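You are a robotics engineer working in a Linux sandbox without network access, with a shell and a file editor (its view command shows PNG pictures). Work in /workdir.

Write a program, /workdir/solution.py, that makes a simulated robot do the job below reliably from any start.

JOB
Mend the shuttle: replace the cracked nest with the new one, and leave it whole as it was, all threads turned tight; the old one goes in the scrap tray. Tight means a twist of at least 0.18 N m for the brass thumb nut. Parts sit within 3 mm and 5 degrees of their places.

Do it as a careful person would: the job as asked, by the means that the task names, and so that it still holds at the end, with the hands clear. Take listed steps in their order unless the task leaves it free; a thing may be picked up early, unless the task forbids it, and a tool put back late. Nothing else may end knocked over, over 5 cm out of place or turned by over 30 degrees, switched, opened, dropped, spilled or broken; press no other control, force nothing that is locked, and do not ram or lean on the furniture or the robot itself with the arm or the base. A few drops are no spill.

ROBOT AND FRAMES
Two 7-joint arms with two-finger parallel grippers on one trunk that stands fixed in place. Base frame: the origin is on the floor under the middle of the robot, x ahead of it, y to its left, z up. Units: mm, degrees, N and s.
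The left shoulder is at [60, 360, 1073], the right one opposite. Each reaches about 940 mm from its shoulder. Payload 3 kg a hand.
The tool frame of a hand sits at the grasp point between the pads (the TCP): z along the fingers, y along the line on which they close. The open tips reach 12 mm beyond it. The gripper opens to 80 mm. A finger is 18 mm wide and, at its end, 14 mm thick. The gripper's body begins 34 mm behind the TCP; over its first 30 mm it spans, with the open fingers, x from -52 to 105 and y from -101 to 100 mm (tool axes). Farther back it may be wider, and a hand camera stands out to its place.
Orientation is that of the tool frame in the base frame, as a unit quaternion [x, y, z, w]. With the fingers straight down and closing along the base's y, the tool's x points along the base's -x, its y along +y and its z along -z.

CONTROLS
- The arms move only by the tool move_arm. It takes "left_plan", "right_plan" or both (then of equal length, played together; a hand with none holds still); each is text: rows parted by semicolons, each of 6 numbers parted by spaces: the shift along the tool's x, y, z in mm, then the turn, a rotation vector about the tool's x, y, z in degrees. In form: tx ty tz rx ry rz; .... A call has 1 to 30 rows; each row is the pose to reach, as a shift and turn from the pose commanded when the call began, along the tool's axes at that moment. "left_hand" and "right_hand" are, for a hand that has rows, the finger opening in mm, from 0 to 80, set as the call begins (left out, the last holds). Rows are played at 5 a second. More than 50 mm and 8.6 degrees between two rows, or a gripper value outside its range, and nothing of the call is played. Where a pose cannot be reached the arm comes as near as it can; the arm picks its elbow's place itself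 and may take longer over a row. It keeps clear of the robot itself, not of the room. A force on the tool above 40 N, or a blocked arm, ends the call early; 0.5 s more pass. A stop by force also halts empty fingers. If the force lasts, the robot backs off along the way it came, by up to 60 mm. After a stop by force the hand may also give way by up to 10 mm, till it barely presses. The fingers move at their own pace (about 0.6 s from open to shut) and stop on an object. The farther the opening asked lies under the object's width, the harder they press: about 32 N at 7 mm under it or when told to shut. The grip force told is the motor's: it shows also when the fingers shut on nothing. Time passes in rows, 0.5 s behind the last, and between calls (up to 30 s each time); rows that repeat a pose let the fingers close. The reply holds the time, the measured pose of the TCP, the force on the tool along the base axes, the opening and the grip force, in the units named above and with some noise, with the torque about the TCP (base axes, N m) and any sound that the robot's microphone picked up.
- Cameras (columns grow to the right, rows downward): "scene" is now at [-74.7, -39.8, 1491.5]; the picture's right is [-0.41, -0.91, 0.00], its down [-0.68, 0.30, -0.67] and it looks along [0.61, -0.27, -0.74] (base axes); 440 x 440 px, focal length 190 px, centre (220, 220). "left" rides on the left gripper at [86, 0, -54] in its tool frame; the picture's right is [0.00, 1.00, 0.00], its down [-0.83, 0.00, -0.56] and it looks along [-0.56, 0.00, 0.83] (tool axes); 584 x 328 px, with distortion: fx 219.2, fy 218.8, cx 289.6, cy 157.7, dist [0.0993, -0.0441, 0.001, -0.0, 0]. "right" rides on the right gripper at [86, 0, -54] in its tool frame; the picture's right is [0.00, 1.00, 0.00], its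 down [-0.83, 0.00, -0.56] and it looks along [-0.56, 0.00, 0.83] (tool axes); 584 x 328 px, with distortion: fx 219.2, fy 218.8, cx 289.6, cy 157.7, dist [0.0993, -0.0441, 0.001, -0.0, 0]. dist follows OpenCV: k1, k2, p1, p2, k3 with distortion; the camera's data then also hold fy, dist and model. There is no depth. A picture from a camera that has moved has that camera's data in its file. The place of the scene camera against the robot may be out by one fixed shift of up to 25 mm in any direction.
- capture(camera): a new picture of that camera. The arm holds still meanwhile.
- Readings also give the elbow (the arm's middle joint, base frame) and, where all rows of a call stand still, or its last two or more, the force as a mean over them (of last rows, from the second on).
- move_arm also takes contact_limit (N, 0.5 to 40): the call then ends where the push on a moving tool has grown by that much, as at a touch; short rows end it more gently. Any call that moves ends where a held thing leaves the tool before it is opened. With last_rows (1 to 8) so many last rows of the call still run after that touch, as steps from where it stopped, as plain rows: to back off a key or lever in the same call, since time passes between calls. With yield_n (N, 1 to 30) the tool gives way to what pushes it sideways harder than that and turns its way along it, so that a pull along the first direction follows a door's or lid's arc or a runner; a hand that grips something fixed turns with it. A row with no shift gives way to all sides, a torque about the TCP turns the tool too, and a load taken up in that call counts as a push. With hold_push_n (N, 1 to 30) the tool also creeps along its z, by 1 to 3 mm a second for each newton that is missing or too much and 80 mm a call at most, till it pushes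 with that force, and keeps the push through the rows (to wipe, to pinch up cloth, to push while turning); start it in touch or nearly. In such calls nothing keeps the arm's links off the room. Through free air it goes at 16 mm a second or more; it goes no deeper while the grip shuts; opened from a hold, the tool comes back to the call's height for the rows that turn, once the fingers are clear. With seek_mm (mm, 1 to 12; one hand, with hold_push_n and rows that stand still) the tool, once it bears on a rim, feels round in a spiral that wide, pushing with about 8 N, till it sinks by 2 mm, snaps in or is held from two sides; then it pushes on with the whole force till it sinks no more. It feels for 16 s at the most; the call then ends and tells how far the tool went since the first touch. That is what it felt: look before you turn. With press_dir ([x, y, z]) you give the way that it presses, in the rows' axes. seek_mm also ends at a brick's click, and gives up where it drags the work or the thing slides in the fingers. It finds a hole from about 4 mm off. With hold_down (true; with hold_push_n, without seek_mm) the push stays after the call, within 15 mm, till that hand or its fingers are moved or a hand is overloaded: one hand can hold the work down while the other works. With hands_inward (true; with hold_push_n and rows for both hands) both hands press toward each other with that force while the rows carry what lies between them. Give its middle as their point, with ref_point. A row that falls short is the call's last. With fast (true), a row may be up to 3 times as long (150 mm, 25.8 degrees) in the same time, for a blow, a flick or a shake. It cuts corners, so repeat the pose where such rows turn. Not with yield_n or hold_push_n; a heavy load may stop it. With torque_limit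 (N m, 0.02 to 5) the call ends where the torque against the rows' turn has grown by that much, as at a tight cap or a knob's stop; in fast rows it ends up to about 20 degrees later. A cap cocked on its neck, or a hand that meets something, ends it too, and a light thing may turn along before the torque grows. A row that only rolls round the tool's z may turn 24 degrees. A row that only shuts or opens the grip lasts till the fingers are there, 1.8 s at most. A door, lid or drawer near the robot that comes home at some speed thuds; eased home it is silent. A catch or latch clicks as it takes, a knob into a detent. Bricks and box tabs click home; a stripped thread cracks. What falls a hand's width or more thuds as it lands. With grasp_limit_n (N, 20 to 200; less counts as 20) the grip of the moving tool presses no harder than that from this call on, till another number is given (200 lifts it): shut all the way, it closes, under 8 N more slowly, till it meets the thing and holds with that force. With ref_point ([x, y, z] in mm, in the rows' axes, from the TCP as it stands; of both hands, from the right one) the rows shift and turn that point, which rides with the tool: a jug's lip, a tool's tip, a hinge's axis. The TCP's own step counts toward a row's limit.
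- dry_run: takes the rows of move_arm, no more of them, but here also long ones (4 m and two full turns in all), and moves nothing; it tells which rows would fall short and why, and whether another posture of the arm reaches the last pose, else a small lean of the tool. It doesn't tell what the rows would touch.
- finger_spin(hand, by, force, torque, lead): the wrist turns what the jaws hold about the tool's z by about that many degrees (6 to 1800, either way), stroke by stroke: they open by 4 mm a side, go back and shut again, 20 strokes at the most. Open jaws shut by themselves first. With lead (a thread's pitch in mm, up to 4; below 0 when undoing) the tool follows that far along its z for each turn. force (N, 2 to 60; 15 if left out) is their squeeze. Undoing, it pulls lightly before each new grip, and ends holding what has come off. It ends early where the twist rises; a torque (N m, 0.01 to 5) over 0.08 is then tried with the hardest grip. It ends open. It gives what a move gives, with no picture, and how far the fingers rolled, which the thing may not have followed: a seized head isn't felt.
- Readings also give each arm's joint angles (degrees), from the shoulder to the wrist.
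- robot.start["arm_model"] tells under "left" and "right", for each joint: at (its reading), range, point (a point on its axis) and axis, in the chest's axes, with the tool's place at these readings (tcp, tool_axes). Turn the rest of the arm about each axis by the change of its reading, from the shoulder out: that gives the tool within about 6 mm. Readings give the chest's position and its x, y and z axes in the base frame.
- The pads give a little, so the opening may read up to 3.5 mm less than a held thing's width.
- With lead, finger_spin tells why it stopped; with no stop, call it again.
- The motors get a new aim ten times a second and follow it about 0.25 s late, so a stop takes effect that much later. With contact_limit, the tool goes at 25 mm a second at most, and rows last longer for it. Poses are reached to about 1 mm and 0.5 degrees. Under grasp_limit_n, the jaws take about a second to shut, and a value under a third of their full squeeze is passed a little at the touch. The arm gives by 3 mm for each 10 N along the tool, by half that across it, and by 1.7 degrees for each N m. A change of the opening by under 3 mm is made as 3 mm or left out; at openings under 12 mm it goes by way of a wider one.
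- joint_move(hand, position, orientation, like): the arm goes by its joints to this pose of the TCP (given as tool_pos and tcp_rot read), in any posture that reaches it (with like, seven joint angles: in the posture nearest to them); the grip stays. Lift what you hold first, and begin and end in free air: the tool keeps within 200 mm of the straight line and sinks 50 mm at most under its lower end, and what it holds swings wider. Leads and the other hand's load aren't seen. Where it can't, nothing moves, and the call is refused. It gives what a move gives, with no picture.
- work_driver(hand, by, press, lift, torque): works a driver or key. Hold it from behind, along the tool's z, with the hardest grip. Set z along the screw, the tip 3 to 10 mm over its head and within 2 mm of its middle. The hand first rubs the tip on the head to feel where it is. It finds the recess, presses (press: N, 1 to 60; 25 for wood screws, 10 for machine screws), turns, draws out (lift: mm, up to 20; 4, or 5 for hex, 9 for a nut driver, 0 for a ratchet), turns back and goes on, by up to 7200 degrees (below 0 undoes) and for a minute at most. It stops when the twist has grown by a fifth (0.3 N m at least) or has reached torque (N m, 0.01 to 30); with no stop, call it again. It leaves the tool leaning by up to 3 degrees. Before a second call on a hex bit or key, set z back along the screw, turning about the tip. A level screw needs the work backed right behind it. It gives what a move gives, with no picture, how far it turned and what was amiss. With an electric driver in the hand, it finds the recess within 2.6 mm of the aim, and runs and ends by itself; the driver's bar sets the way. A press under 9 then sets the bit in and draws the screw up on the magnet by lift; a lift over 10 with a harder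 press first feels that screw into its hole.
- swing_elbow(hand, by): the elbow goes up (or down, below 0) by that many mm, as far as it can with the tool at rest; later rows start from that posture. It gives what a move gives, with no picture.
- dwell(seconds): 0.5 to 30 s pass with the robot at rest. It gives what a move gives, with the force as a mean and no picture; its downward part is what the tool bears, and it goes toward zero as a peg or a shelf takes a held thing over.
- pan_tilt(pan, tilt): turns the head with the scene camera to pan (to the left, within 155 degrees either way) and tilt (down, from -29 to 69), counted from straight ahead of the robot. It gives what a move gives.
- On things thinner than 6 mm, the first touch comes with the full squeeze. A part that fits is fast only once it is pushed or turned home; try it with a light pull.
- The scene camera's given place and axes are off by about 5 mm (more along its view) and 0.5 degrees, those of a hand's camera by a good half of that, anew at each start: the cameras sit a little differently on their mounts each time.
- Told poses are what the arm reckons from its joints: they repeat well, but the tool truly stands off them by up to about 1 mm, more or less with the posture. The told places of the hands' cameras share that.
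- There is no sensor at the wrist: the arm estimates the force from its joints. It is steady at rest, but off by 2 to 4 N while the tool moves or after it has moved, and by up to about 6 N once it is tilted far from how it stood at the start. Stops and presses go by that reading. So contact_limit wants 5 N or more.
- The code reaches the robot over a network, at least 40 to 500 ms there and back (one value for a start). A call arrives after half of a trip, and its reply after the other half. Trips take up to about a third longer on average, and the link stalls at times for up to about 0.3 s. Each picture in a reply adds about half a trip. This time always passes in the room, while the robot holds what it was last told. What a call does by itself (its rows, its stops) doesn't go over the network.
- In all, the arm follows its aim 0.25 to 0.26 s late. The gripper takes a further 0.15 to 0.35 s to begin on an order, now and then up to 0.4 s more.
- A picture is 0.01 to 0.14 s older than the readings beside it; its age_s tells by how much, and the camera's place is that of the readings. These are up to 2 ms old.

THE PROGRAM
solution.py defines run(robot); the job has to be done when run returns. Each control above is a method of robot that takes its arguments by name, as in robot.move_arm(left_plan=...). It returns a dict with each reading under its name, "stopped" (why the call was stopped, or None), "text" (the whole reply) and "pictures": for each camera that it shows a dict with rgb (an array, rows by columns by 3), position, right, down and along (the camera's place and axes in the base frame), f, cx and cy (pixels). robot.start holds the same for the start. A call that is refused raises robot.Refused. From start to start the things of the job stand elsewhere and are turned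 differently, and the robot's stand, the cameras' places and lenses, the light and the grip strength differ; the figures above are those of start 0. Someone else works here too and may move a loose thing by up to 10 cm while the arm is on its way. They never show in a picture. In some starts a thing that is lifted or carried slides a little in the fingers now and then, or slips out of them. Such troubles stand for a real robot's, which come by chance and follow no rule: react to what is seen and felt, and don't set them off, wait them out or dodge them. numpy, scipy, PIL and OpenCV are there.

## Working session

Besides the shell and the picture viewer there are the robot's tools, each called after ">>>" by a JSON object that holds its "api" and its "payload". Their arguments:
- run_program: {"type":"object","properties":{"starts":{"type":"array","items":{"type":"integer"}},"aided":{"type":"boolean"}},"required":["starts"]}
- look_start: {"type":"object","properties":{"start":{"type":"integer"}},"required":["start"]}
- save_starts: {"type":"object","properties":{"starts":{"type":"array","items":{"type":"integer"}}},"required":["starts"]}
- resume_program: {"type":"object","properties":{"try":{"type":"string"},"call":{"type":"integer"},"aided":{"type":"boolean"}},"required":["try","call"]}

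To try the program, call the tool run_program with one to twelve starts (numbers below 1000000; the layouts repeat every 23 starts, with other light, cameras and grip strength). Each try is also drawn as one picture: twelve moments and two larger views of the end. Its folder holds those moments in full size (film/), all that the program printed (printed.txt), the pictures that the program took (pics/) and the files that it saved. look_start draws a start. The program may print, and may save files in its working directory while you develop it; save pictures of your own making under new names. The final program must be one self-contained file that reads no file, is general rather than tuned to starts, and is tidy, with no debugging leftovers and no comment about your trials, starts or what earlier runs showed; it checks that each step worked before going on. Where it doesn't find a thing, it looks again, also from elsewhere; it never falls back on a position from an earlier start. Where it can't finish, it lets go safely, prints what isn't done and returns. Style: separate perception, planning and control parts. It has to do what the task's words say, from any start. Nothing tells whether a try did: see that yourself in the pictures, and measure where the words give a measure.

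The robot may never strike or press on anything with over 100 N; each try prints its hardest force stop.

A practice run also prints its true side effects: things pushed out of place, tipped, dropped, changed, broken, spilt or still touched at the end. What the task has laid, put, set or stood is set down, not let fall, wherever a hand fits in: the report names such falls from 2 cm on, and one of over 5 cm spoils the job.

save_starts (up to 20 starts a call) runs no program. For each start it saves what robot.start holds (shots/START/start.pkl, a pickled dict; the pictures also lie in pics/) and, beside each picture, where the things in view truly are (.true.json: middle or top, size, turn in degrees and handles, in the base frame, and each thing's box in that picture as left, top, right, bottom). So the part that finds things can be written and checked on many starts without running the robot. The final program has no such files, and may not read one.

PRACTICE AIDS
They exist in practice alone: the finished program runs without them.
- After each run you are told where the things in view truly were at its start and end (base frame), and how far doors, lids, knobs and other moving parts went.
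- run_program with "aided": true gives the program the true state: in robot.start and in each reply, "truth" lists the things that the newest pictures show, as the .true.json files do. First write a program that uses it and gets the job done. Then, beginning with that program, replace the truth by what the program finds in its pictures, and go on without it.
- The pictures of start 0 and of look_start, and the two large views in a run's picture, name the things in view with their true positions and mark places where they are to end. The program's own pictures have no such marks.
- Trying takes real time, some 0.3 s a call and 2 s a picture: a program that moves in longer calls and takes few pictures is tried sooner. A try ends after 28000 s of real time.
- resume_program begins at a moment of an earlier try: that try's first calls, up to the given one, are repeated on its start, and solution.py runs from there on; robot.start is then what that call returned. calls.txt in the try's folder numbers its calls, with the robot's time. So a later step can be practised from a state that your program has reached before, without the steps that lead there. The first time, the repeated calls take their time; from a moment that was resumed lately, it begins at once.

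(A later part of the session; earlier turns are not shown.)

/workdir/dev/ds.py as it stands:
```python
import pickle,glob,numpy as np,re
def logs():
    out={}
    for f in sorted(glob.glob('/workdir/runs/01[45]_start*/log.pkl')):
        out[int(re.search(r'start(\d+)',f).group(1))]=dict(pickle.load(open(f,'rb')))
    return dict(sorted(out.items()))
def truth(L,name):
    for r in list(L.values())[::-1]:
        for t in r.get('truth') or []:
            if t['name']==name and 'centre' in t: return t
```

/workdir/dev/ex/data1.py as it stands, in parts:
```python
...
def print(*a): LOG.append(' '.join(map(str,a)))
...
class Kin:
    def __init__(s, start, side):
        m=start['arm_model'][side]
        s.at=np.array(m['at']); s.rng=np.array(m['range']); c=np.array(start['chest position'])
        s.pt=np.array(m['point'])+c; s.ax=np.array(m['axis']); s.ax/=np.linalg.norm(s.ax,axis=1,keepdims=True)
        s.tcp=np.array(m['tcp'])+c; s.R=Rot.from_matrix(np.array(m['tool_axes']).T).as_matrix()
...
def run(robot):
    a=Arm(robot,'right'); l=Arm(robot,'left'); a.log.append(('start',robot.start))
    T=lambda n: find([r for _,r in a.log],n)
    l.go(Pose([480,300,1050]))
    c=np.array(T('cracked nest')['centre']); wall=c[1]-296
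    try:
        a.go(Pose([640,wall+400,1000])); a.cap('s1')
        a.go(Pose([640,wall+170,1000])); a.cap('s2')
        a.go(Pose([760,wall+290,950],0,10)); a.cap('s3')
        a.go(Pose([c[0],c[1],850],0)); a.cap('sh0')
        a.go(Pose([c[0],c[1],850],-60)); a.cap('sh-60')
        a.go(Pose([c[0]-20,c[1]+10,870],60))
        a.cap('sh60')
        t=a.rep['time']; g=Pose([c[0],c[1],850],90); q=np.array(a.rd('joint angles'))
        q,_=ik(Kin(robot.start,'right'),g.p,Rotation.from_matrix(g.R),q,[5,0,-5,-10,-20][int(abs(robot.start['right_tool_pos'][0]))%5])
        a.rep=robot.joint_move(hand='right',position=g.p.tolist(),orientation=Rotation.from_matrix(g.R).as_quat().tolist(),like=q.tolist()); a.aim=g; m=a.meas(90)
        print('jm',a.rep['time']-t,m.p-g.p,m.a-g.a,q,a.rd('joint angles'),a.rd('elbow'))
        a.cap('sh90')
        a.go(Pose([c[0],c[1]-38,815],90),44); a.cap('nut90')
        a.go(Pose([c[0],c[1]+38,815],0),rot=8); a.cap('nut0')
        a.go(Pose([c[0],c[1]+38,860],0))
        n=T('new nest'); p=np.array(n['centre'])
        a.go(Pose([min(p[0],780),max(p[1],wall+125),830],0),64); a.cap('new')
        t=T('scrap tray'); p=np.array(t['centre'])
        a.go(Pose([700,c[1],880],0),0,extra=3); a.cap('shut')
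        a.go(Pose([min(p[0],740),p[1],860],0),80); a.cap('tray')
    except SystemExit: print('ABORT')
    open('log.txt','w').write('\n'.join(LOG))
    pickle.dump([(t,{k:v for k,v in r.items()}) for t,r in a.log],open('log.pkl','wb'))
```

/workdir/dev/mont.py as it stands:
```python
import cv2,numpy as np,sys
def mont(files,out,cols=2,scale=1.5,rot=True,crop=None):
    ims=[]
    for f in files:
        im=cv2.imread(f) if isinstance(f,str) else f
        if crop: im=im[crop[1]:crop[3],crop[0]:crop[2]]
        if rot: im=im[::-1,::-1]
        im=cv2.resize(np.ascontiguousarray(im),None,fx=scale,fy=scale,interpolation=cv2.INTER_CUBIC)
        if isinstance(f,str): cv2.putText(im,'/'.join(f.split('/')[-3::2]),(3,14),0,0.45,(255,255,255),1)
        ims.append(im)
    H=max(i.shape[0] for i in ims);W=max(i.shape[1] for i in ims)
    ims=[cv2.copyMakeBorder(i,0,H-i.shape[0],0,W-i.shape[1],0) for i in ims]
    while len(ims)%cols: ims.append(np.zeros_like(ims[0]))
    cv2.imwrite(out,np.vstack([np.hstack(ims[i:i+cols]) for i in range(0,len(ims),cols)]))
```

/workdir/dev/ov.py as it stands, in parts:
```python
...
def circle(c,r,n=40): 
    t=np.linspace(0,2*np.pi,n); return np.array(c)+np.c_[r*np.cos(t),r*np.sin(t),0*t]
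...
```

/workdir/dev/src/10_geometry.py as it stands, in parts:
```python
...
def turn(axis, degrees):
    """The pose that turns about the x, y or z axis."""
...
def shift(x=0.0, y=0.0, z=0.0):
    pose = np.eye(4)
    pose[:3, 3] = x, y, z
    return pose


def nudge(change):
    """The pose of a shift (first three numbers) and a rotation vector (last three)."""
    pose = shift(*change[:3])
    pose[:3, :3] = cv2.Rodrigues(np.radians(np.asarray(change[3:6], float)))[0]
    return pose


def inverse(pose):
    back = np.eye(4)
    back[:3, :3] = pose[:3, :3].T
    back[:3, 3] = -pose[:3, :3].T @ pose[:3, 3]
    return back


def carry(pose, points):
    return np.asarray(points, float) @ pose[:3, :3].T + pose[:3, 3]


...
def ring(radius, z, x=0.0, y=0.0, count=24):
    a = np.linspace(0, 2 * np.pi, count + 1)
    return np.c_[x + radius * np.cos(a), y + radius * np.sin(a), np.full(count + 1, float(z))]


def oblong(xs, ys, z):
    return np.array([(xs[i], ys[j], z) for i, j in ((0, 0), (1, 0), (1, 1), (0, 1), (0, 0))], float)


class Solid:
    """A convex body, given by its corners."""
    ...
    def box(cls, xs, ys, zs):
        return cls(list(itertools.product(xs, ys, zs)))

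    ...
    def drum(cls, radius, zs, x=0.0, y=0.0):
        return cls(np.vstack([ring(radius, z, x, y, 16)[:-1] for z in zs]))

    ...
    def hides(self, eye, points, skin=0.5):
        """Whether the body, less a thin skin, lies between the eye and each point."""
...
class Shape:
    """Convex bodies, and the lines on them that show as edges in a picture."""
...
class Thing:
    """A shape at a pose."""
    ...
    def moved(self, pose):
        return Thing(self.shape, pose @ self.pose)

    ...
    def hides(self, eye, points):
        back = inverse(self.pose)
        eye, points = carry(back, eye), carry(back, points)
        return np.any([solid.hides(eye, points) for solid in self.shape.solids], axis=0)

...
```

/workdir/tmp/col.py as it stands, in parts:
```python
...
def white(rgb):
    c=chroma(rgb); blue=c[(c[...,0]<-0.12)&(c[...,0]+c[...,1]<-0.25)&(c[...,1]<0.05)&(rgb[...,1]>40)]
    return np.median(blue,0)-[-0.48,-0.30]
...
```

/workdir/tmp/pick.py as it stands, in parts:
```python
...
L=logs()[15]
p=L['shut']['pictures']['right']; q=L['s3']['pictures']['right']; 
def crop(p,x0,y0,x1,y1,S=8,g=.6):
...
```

View /workdir/tmp/m1.png

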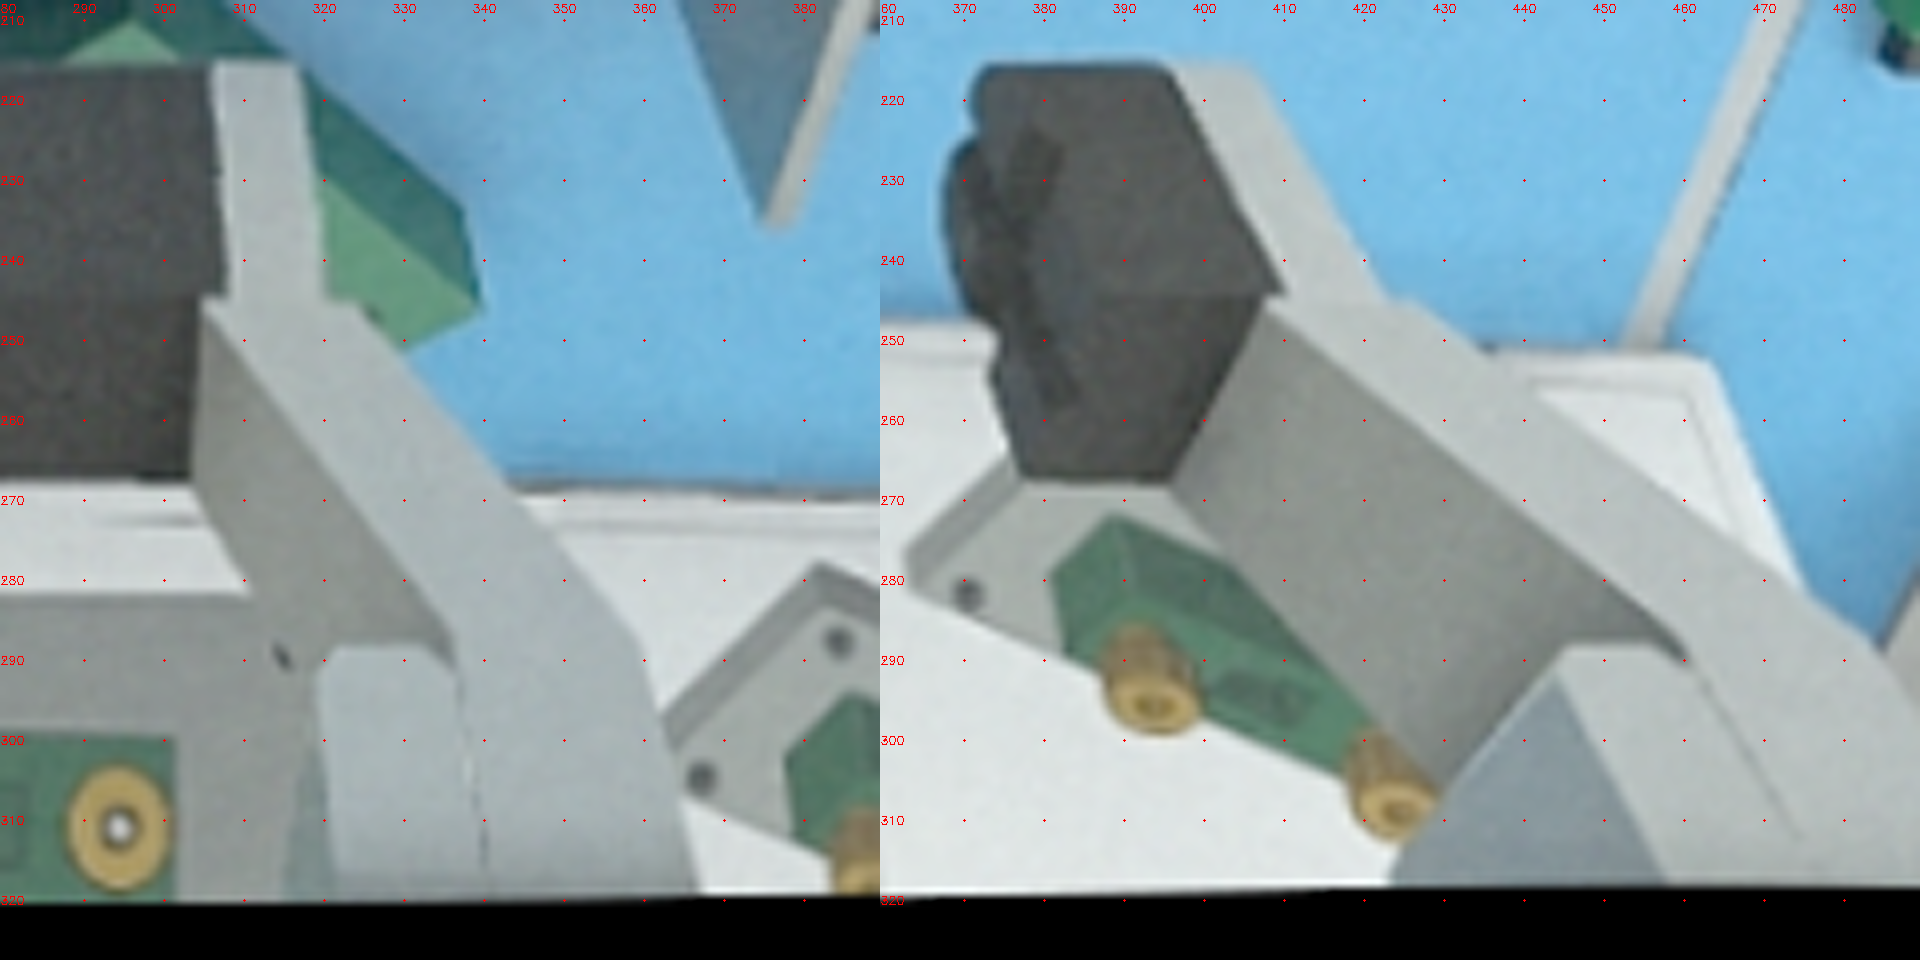

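```bash
cd /workdir; cat > dev/src/30_view.py <<'EOF'


# =============================================================================
# Perception: pictures and model fitting
# =============================================================================

class Camera:
    """What is learnt about the hand camera: its true seat on the hand, and its colour cast."""

    def __init__(self):
        self.error = np.zeros(6)
        self.cast = None

    def seat(self, error=None):
        return CAMERA_SEAT @ nudge(self.error if error is None else error)


class View:
    """One picture of the hand camera, straightened, with the tool's pose and opening."""

    def __init__(self, picture, tool, opening, camera):
        self.tool, self.opening, self.camera = tool, opening, camera
        self.focal = np.array([picture['f'], picture.get('fy', picture['f'])], float)
        self.centre = np.array([picture['cx'], picture['cy']], float)
        lens = np.array([[self.focal[0], 0, self.centre[0]], [0, self.focal[1], self.centre[1]], [0, 0, 1]])
        rgb = np.asarray(picture['rgb'], np.float32)
        self.height, self.width = rgb.shape[:2]
        u, v = cv2.initUndistortRectifyMap(lens, np.asarray(picture.get('dist', np.zeros(5)), float),
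                                           None, lens, (self.width, self.height), cv2.CV_32FC1)
        self.rgb = cv2.remap(rgb, u, v, cv2.INTER_CUBIC, borderMode=cv2.BORDER_REPLICATE).clip(0, 255)
        self.framed = (u > 1) & (u < self.width - 2) & (v > 1) & (v < self.height - 2)
        self.smooth = cv2.GaussianBlur(self.rgb, (0, 0), 0.6)
        self.colours = self._sort_colours()
        self.fingers = [finger.moved(tool) for finger in fingers_at(opening)]

    def _sort_colours(self):
        """Masks of the colours that matter, by hue, with the blue mat as the reference for white."""
        level = np.log(self.smooth + 4)
        chroma = np.dstack([level[..., 0] - level[..., 1], level[..., 1] - level[..., 2]])
        if self.camera.cast is None:
            blue = (chroma[..., 0] < -0.12) & (chroma.sum(2) < -0.25) & (chroma[..., 1] < 0.05)
            blue &= self.smooth[..., 1] > 40
            if blue.mean() > 0.04:
                self.camera.cast = np.median(chroma[blue], axis=0) - MAT_CHROMA
        if self.camera.cast is not None:
            chroma = chroma - self.camera.cast
        hue = np.degrees(np.arctan2(chroma[..., 1], chroma[..., 0])) % 360
        strength = np.hypot(chroma[..., 0], chroma[..., 1])
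        return {name: (hue > low) & (hue < high) & (strength > least) & self.framed
                for name, (low, high, least) in HUES.items()}

    def eye(self, error=None):
        """The camera's pose in the base frame."""
        return self.tool @ self.camera.seat(error)

    def project(self, points, eye=None):
        local = carry(inverse(self.eye() if eye is None else eye), points)
        return local[..., :2] / np.maximum(local[..., 2:], 1.0) * self.focal + self.centre

    def onto_level(self, pixel, z):
        """Where the ray through a pixel meets a level plane; None if it does not."""
        eye = self.eye()
        ray = eye[:3, :3] @ np.append((np.asarray(pixel) - self.centre) / self.focal, 1.0)
        return eye[:3, 3] + ray * (z - eye[2, 3]) / ray[2] if ray[2] < -0.1 else None

    def look_up(self, mask, pixels):
        """A mask's values at the pixels; False outside the picture."""
        u, v = np.round(pixels.clip(-1, 9999)).astype(int).T
        inside = (u >= 0) & (u < self.width) & (v >= 0) & (v < self.height)
        return inside & mask[v.clip(0, self.height - 1), u.clip(0, self.width - 1)]

    def outline(self, things, grow=0):
        """The mask of the pixels that the things cover."""
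        mask = np.zeros((self.height, self.width), np.uint8)
        eye = self.eye()
        for thing in things:
            for solid in thing.shape.solids:
                corners = carry(thing.pose, solid.corners)
                if ((corners - eye[:3, 3]) @ eye[:3, 2]).min() > 5:
                    pixels = np.round(self.project(corners, eye).clip(-4000, 4000) * 8).astype(np.int32)
                    cv2.fillConvexPoly(mask, cv2.convexHull(pixels), 1, cv2.LINE_8, 3)
        if grow:
            mask = cv2.dilate(mask, np.ones((2 * grow + 1,) * 2, np.uint8))
        return mask > 0

    def trace(self, thing, eye, hiders, reach):
        """Search across the thing's visible lines for edges in the picture.

        Gives the numbers of the model points, the unit normals of their lines,
        the pixels of the edges and how clear each edge is (0 to 1).
        """
        points = carry(thing.pose, thing.shape.points)
        pixels = self.project(points, eye)
        along = self.project(points + thing.shape.tangents @ thing.pose[:3, :3].T * 0.1, eye) - pixels
        seen = self.look_up(self.framed, pixels)
        for hider in [thing, *hiders]:
            seen &= ~hider.hides(eye[:3, 3], points)
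        index = np.flatnonzero(seen)
        if not len(index):
            return index, np.zeros((0, 2)), np.zeros((0, 2)), np.zeros(0)
        pixels, along = pixels[index], along[index]
        along /= np.linalg.norm(along, axis=1, keepdims=True) + 1e-9
        normals = along[:, ::-1] * [-1, 1]

        steps = np.arange(-np.ceil(2 * reach) - 2, np.ceil(2 * reach) + 3) / 2
        profile = 0
        for side in (-1, 0, 1):
            grid = (pixels + side * along)[:, None] + steps[:, None] * normals[:, None]
            profile = profile + cv2.remap(self.smooth, grid.astype(np.float32), None, cv2.INTER_LINEAR) / 3
        rise = np.linalg.norm(profile[:, 2:] - profile[:, :-2], axis=2)
        middle, steps = rise[:, 1:-1], steps[2:-2]
        peaks = (middle >= rise[:, :-2]) & (middle > rise[:, 2:])
        best = (np.sqrt(middle) * peaks * np.exp(-(steps / reach) ** 2)).argmax(1)
        rows = np.arange(len(index))
        before, peak, after = (rise[rows, best + k] for k in range(3))
        offset = steps[best] + 0.25 * (after - before) / np.maximum(2 * peak - before - after, 1e-6)
        contrast = peak / (np.linalg.norm(profile[rows, best + 2], axis=1) + 40)
        clear = np.clip((contrast - 0.015) / 0.05, 0, 1) * peaks[rows, best]
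        return index, normals, pixels + np.clip(offset, -reach - 1, reach + 1)[:, None] * normals, clear


def fit_edges(model, start, spread, reaches=(4.0, 3.0, 2.0, 1.5)):
    """Adjust parameters till the model's lines lie on edges in the pictures.

    model(parameters) lists (view, camera pose, thing, things that may hide it);
    spread tells how far each parameter may be from its start. Gives the
    parameters and the share of the visible model points that found their edge.
    """
    start, spread = np.asarray(start, float), np.asarray(spread, float)
    now, share = start.copy(), 0.0
    for reach in reaches:
        traces = [view.trace(thing, eye, hiders, reach) for view, eye, thing, hiders in model(now)]
        clear = np.concatenate([trace[3] for trace in traces])
        if len(clear) < 8:
            return start, 0.0

        def misses(parameters):
            return np.concatenate([
                ((view.project(carry(thing.pose, thing.shape.points[index]), eye) - edges) * normals).sum(1)
                for (view, eye, thing, _), (index, normals, edges, _) in zip(model(parameters), traces)])

        miss = misses(now)
        slopes = np.array([(misses(now + 0.01 * step) - miss) / 0.01 for step in np.diag(spread)]).T
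        for scale in (0.6 * reach, 0.4 * reach, 0.3 * reach):
            weighted = slopes.T * clear / (1 + (miss / scale) ** 2)
            step = -np.linalg.solve(weighted @ slopes + np.eye(len(now)), weighted @ miss + (now - start) / spread)
            now, miss = now + step * spread, miss + slopes @ step
        share = float(np.mean(np.sqrt(clear) * np.exp(-(miss / 1.0) ** 2)))
    return now, share
EOF
cat > tmp/dims.py <<'EOF'
import sys; sys.path.insert(0,'dev')
from ds import *
exec(open('dev/src/10_geometry.py').read())
CAMERA_SEAT=np.eye(4); a=np.radians(34.2)
CAMERA_SEAT[:3,:3]=np.array([[0,1,0],[-np.cos(a),0,-np.sin(a)],[-np.sin(a),0,np.cos(a)]]).T; CAMERA_SEAT[:3,3]=[86.4,0,-54.2]
MAT_CHROMA=np.array([-0.48,-0.30]); HUES={'mat':(190,235,.27)}
FINGER=Shape([Solid.box((-9,9),(-1,14),(-6,12)),Solid([(x,y,z) for x in (-10,10) for y,z in ((6,-6),(15,-6),(14,-24),(24,-24))]),Solid.box((-11,11),(8,26),(-50,-22))])
def fingers_at(w): return [Thing(FINGER,turn('z',a)@shift(y=w/2)) for a in (0,180)]
exec(open('dev/src/30_view.py').read())
def told(p):
    T=np.eye(4); R=np.c_[p['right'],p['down'],p['along']]; U,_,V=np.linalg.svd(R); T[:3,:3]=U@V; T[:3,3]=p['position']; return T
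OPEN={'nut90':44,'nut0':44,'new':64,'shut':0}
def views(L,cam,tags=None):
    return {t:View(r['pictures']['right'],told(r['pictures']['right'])@inverse(CAMERA_SEAT),OPEN.get(t,80),cam) for t,r in L.items() if tags is None or t in tags}
class Lite:
    """shape with fixed sample counts"""
    def __init__(s,solids,lines,counts):
        s.solids=solids; P=[];T=[]
        for line,c in zip(lines,counts):
            line=np.asarray(line,float); a,b=line[:-1],line[1:]
            t=(np.arange(c)+.5)/c
            P.append((a[:,None]+t[None,:,None]*(b-a)[:,None]).reshape(-1,3)); d=(b-a)/np.linalg.norm(b-a,axis=1,keepdims=True); T.append(np.repeat(d,c,0))
        s.points=np.vstack(P); s.tangents=np.vstack(T)
def draw(v,items,center=None,half=(130,90),S=4,reach=1.5):
    im=cv2.resize((255*(v.rgb[:,:,::-1]/255)**.8).astype(np.uint8),None,fx=S,fy=S,interpolation=cv2.INTER_CUBIC)
    for th,hid in items:
        idx,n,e,c=v.trace(th,v.eye(),hid,reach); px=v.project(carry(th.pose,th.shape.points[idx]))
        for p,q,w in zip(px,e,c):
            cv2.circle(im,tuple(np.round((p+.5)*S-.5).astype(int)),1,(255,0,255) if w>.3 and np.linalg.norm(p-q)<.7 else (0,0,255) if w>.3 else (255,255,0),-1)
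    if center is not None:
        u,w=(v.project(np.array(center,float))*S).astype(int); im=cv2.copyMakeBorder(im,2000,2000,2000,2000,0)
        im=im[w+2000-half[1]*S:w+2000+half[1]*S,u+2000-half[0]*S:u+2000+half[0]*S]
    return im[::-1,::-1]
# shuttle frame: x along the studs toward the end wall, z=0 on the bench
names='px0 px1 py pz sx0 sx1 sy sz sr nr nz hr hz br bz kx ky ox oy oz wx0 wx1 wy wz'.split()
D0=dict(px0=-77,px1=99,py=50,pz=12,sx0=-66,sx1=84,sy=39,sz=14,sr=4.3,nr=13.5,nz=54,hr=4,hz=53.5,br=13.8,bz=42.5,kx=13,ky=8,ox=52,oy=20,oz=36,wx0=99,wx1=103,wy=61,wz=56)
SOL=[Solid.box((-77,99),(-50,50),(0,11.8)),Solid.box((99,103),(-60,60),(0,56)),Solid.box((-52,52),(-20,20),(12,35.8))]+[Solid.drum(13.7,(42.7,53.3),x) for x in (-38,38)]+[Solid.drum(8,(36,43),x) for x in (-38,38)]
def shuttle(d):
    L=[([(d['px1'],d['py'],d['pz']),(d['px0'],d['py'],d['pz']),(d['px0'],-d['py'],d['pz']),(d['px1'],-d['py'],d['pz'])],16)]
    L+=[(ring(d['sr'],d['sz'],x,y,10),1) for x in (d['sx0'],d['sx1']) for y in (-d['sy'],d['sy'])]
    for x in (-38,38): L+=[(ring(d['nr'],d['nz'],x),1),(ring(d['hr'],d['hz'],x,0,10),1),(ring(d['br'],d['bz'],x),1)]
    L+=[(oblong((-d['kx'],d['kx']),(-d['ky'],d['ky']),d['oz']),4)]+[(oblong((-d['ox'],d['ox']),(-d['oy'],d['oy']),z),10) for z in (d['oz'],d['pz'])]
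    L+=[(oblong((d['wx0'],d['wx1']),(-d['wy'],d['wy']),d['wz']),8)]
    return Lite(SOL,*zip(*L))
if __name__=='__main__':
    np.set_printoptions(precision=2,suppress=True,linewidth=220)
    LL=logs(); L=LL[15]; cam=Camera(); V=views(L,cam,('s3','sh0','sh-60','sh60','sh90','nut90','nut0'))
    c=truth(L,'cracked nest')['centre']; sh=shuttle(D0)
    def model(p):
        th=Thing(sh,shift(c[0]+p[6],c[1]+p[7],720)@turn('z',90+p[8]))
        return [(v,v.eye(p[:6]),th,v.fingers) for v in V.values()]
    p,sc=fit_edges(model,np.zeros(9),[3,3,4,.3,.3,.3,1,1,.3],(6,6,4,3,2)); print(p,sc); cam.error=p[:6]
    th=model(p)[0][2]
    from mont import mont
    mont([draw(V[t],[(th,V[t].fingers)],[c[0],c[1]+20,740],(150,100),3) for t in ('sh0','sh60','nut90','nut0')],'tmp/m1.png',scale=1,rot=False)
EOF
time python3 tmp/dims.py
```

```text
[ 0.04  1.4  -0.86 -0.11  0.2   0.08 -0.17  0.39  0.18] 0.5685116995751152
real	0m1.652s
user	0m1.152s
sys	0m0.571s
```

View /workdir/tmp/m1.png

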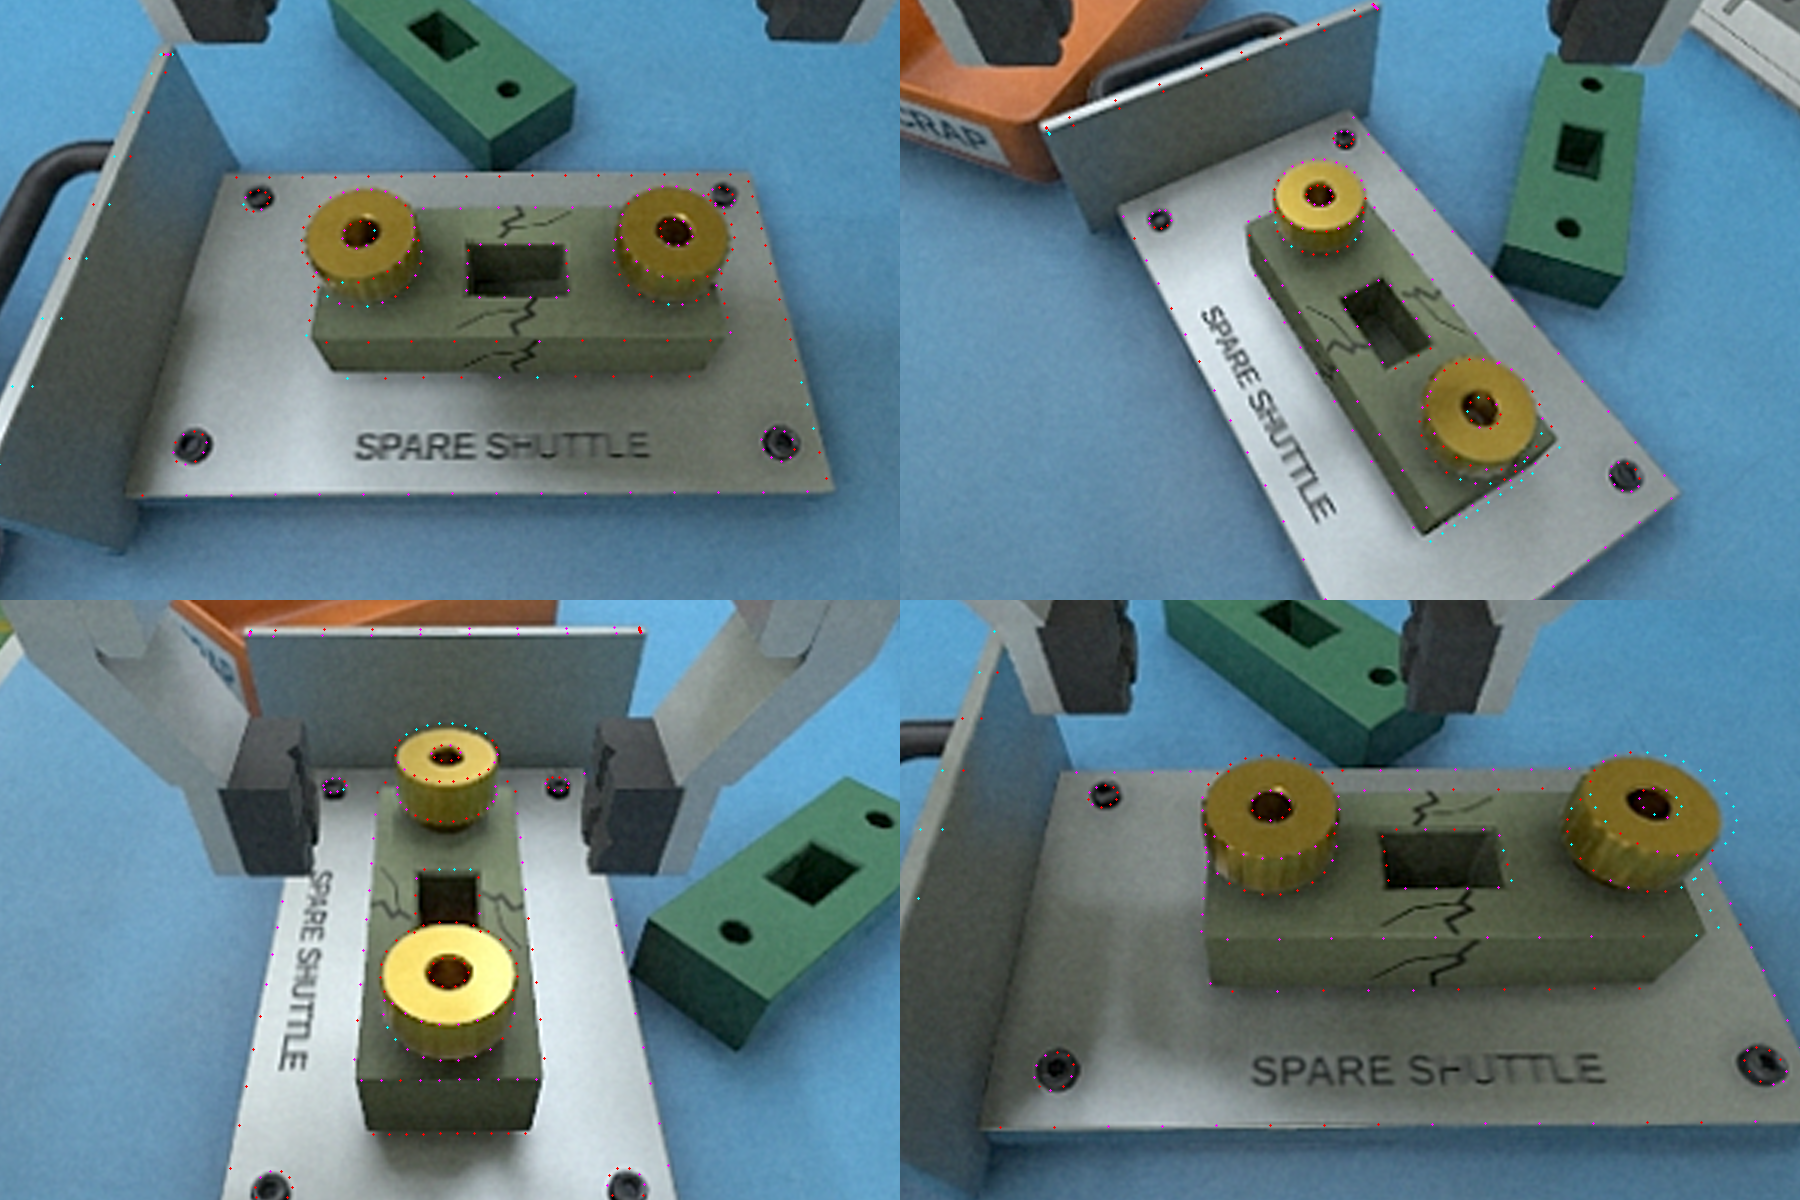

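```bash
cd /workdir; cat > tmp/dims2.py <<'EOF'
exec(open('tmp/dims.py').read().split("if __name__")[0])
np.set_printoptions(precision=2,suppress=True,linewidth=220)
LL=logs(); D=dict(D0); free=[n for n in names if n not in ('ox','oz','pz')]
S={}
for s,L in LL.items():
    cam=Camera(); S[s]=dict(cam=cam,V=views(L,cam,('s1','s3','sh0','sh-60','sh60','sh90','nut90','nut0','new','shut')),c=truth(L,'cracked nest')['centre'],p=np.zeros(10))
def place(e,p): return shift(e['c'][0]+p[6],e['c'][1]+p[7],720+p[8])@turn('z',90+p[9])
for it in range(4):
    sh=shuttle(D)
    for s,e in S.items():
        def model(p):
            th=Thing(sh,place(e,p)); return [(v,v.eye(p[:6]),th,v.fingers) for v in e['V'].values()]
        e['p'],sc=fit_edges(model,e['p'],[3,3,4,.3,.3,.3,1,1,.3,.3],(8,6,4,3,2) if it==0 else (3,2,1.5)); e['cam'].error=e['p'][:6]
        if it==3: print(s,e['p'],round(sc,2))
    def model(q):
        sh=shuttle({**D,**dict(zip(free,q))})
        return [(v,v.eye(),Thing(sh,place(e,e['p'])),v.fingers) for e in S.values() for t,v in e['V'].items() if t in ('sh0','sh-60','sh60','sh90','nut90','nut0')]
    q,sc=fit_edges(model,[D[n] for n in free],[2]*len(free),(4,3,2,1.5)); D.update(zip(free,q)); print({k:round(float(v),1) for k,v in D.items()},sc)
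pickle.dump((D,{s:e['p'] for s,e in S.items()}),open('tmp/dims.pkl','wb'))
from mont import mont
sh=shuttle(D); ims=[]
for s,t in ((15,'sh0'),(15,'nut0'),(0,'nut90'),(11,'sh60')):
    e=S[s]; v=e['V'][t]; ims.append(draw(v,[(Thing(sh,place(e,e['p'])),v.fingers)],[e['c'][0],e['c'][1]+20,740],(150,100),3))
mont(ims,'tmp/m1.png',scale=1,rot=False)
EOF
time python3 tmp/dims2.py
```

```text
{'px0': -78.0, 'px1': 99.0, 'py': 50.7, 'pz': 12.0, 'sx0': -66.7, 'sx1': 83.1, 'sy': 39.4, 'sz': 14.3, 'sr': 4.5, 'nr': 13.1, 'nz': 53.8, 'hr': 4.4, 'hz': 53.5, 'br': 12.3, 'bz': 41.1, 'kx': 12.6, 'ky': 7.9, 'ox': 52.0, 'oy': 19.6, 'oz': 36.0, 'wx0': 100.8, 'wx1': 101.6, 'wy': 61.9, 'wz': 56.1} 0.6852349574640999
{'px0': -78.5, 'px1': 99.0, 'py': 50.9, 'pz': 12.0, 'sx0': -67.3, 'sx1': 83.3, 'sy': 39.6, 'sz': 14.0, 'sr': 4.5, 'nr': 13.1, 'nz': 53.8, 'hr': 4.4, 'hz': 53.5, 'br': 12.4, 'bz': 41.2, 'kx': 12.7, 'ky': 7.9, 'ox': 52.0, 'oy': 19.6, 'oz': 36.0, 'wx0': 99.8, 'wx1': 99.8, 'wy': 62.3, 'wz': 57.6} 0.7617327880294422
{'px0': -78.8, 'px1': 99.0, 'py': 51.1, 'pz': 12.0, 'sx0': -67.6, 'sx1': 83.4, 'sy': 39.7, 'sz': 14.0, 'sr': 4.5, 'nr': 13.2, 'nz': 53.9, 'hr': 4.5, 'hz': 53.6, 'br': 12.9, 'bz': 41.8, 'kx': 12.8, 'ky': 7.9, 'ox': 52.0, 'oy': 19.7, 'oz': 36.0, 'wx0': 99.9, 'wx1': 99.9, 'wy': 62.7, 'wz': 57.7} 0.7882010556130782
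0 [-0.11 -1.94 -3.78 -0.37  0.01 -0.18 -0.74  0.45 -0.79  0.04] 0.76
1 [-1.48  1.02  0.4  -0.29  0.53 -0.08  0.56 -0.16 -0.53  0.09] 0.81
3 [ 0.83 -2.01 -3.15 -0.45 -0.19  0.09 -0.07  0.91  0.75  0.04] 0.79
4 [-1.8   2.04  2.08  0.07 -0.08 -0.16 -0.82  0.4  -0.76  0.03] 0.79
6 [ 2.69  2.89 -1.1   0.19 -0.01  0.02 -0.42  0.48 -0.21  0.06] 0.82
9 [-0.09  1.94 -0.5   0.06  0.36  0.24 -0.32 -0.12 -0.38  0.08] 0.81
10 [-0.73  1.62 -4.33 -0.11 -0.06  0.02 -0.82  0.39 -0.64  0.04] 0.82
11 [-1.76  2.77 -1.31 -0.24 -0.13  0.26  0.65  0.88 -0.51 -0.02] 0.79
12 [-0.38 -1.65 -0.15 -0.14  0.07  0.16  0.2  -0.34  0.12 -0.06] 0.8
15 [ 0.68  1.02 -3.4  -0.27  0.04  0.14 -0.21  0.8   0.04  0.03] 0.81
17 [ 2.3   2.34  3.24 -0.09  0.2  -0.24 -0.27 -1.51  0.33  0.06] 0.8
19 [-2.29 -0.39  0.55 -0.09  0.03 -0.29 -0.46  1.93 -0.28  0.09] 0.78
{'px0': -79.1, 'px1': 99.0, 'py': 51.2, 'pz': 12.0, 'sx0': -67.7, 'sx1': 83.5, 'sy': 39.8, 'sz': 13.9, 'sr': 4.6, 'nr': 13.2, 'nz': 53.9, 'hr': 4.5, 'hz': 53.6, 'br': 12.9, 'bz': 41.9, 'kx': 12.8, 'ky': 7.9, 'ox': 52.0, 'oy': 19.7, 'oz': 36.0, 'wx0': 100.0, 'wx1': 100.0, 'wy': 62.8, 'wz': 57.7} 0.8031004855372653
real	0m16.266s
user	0m16.617s
sys	0m1.992s
```

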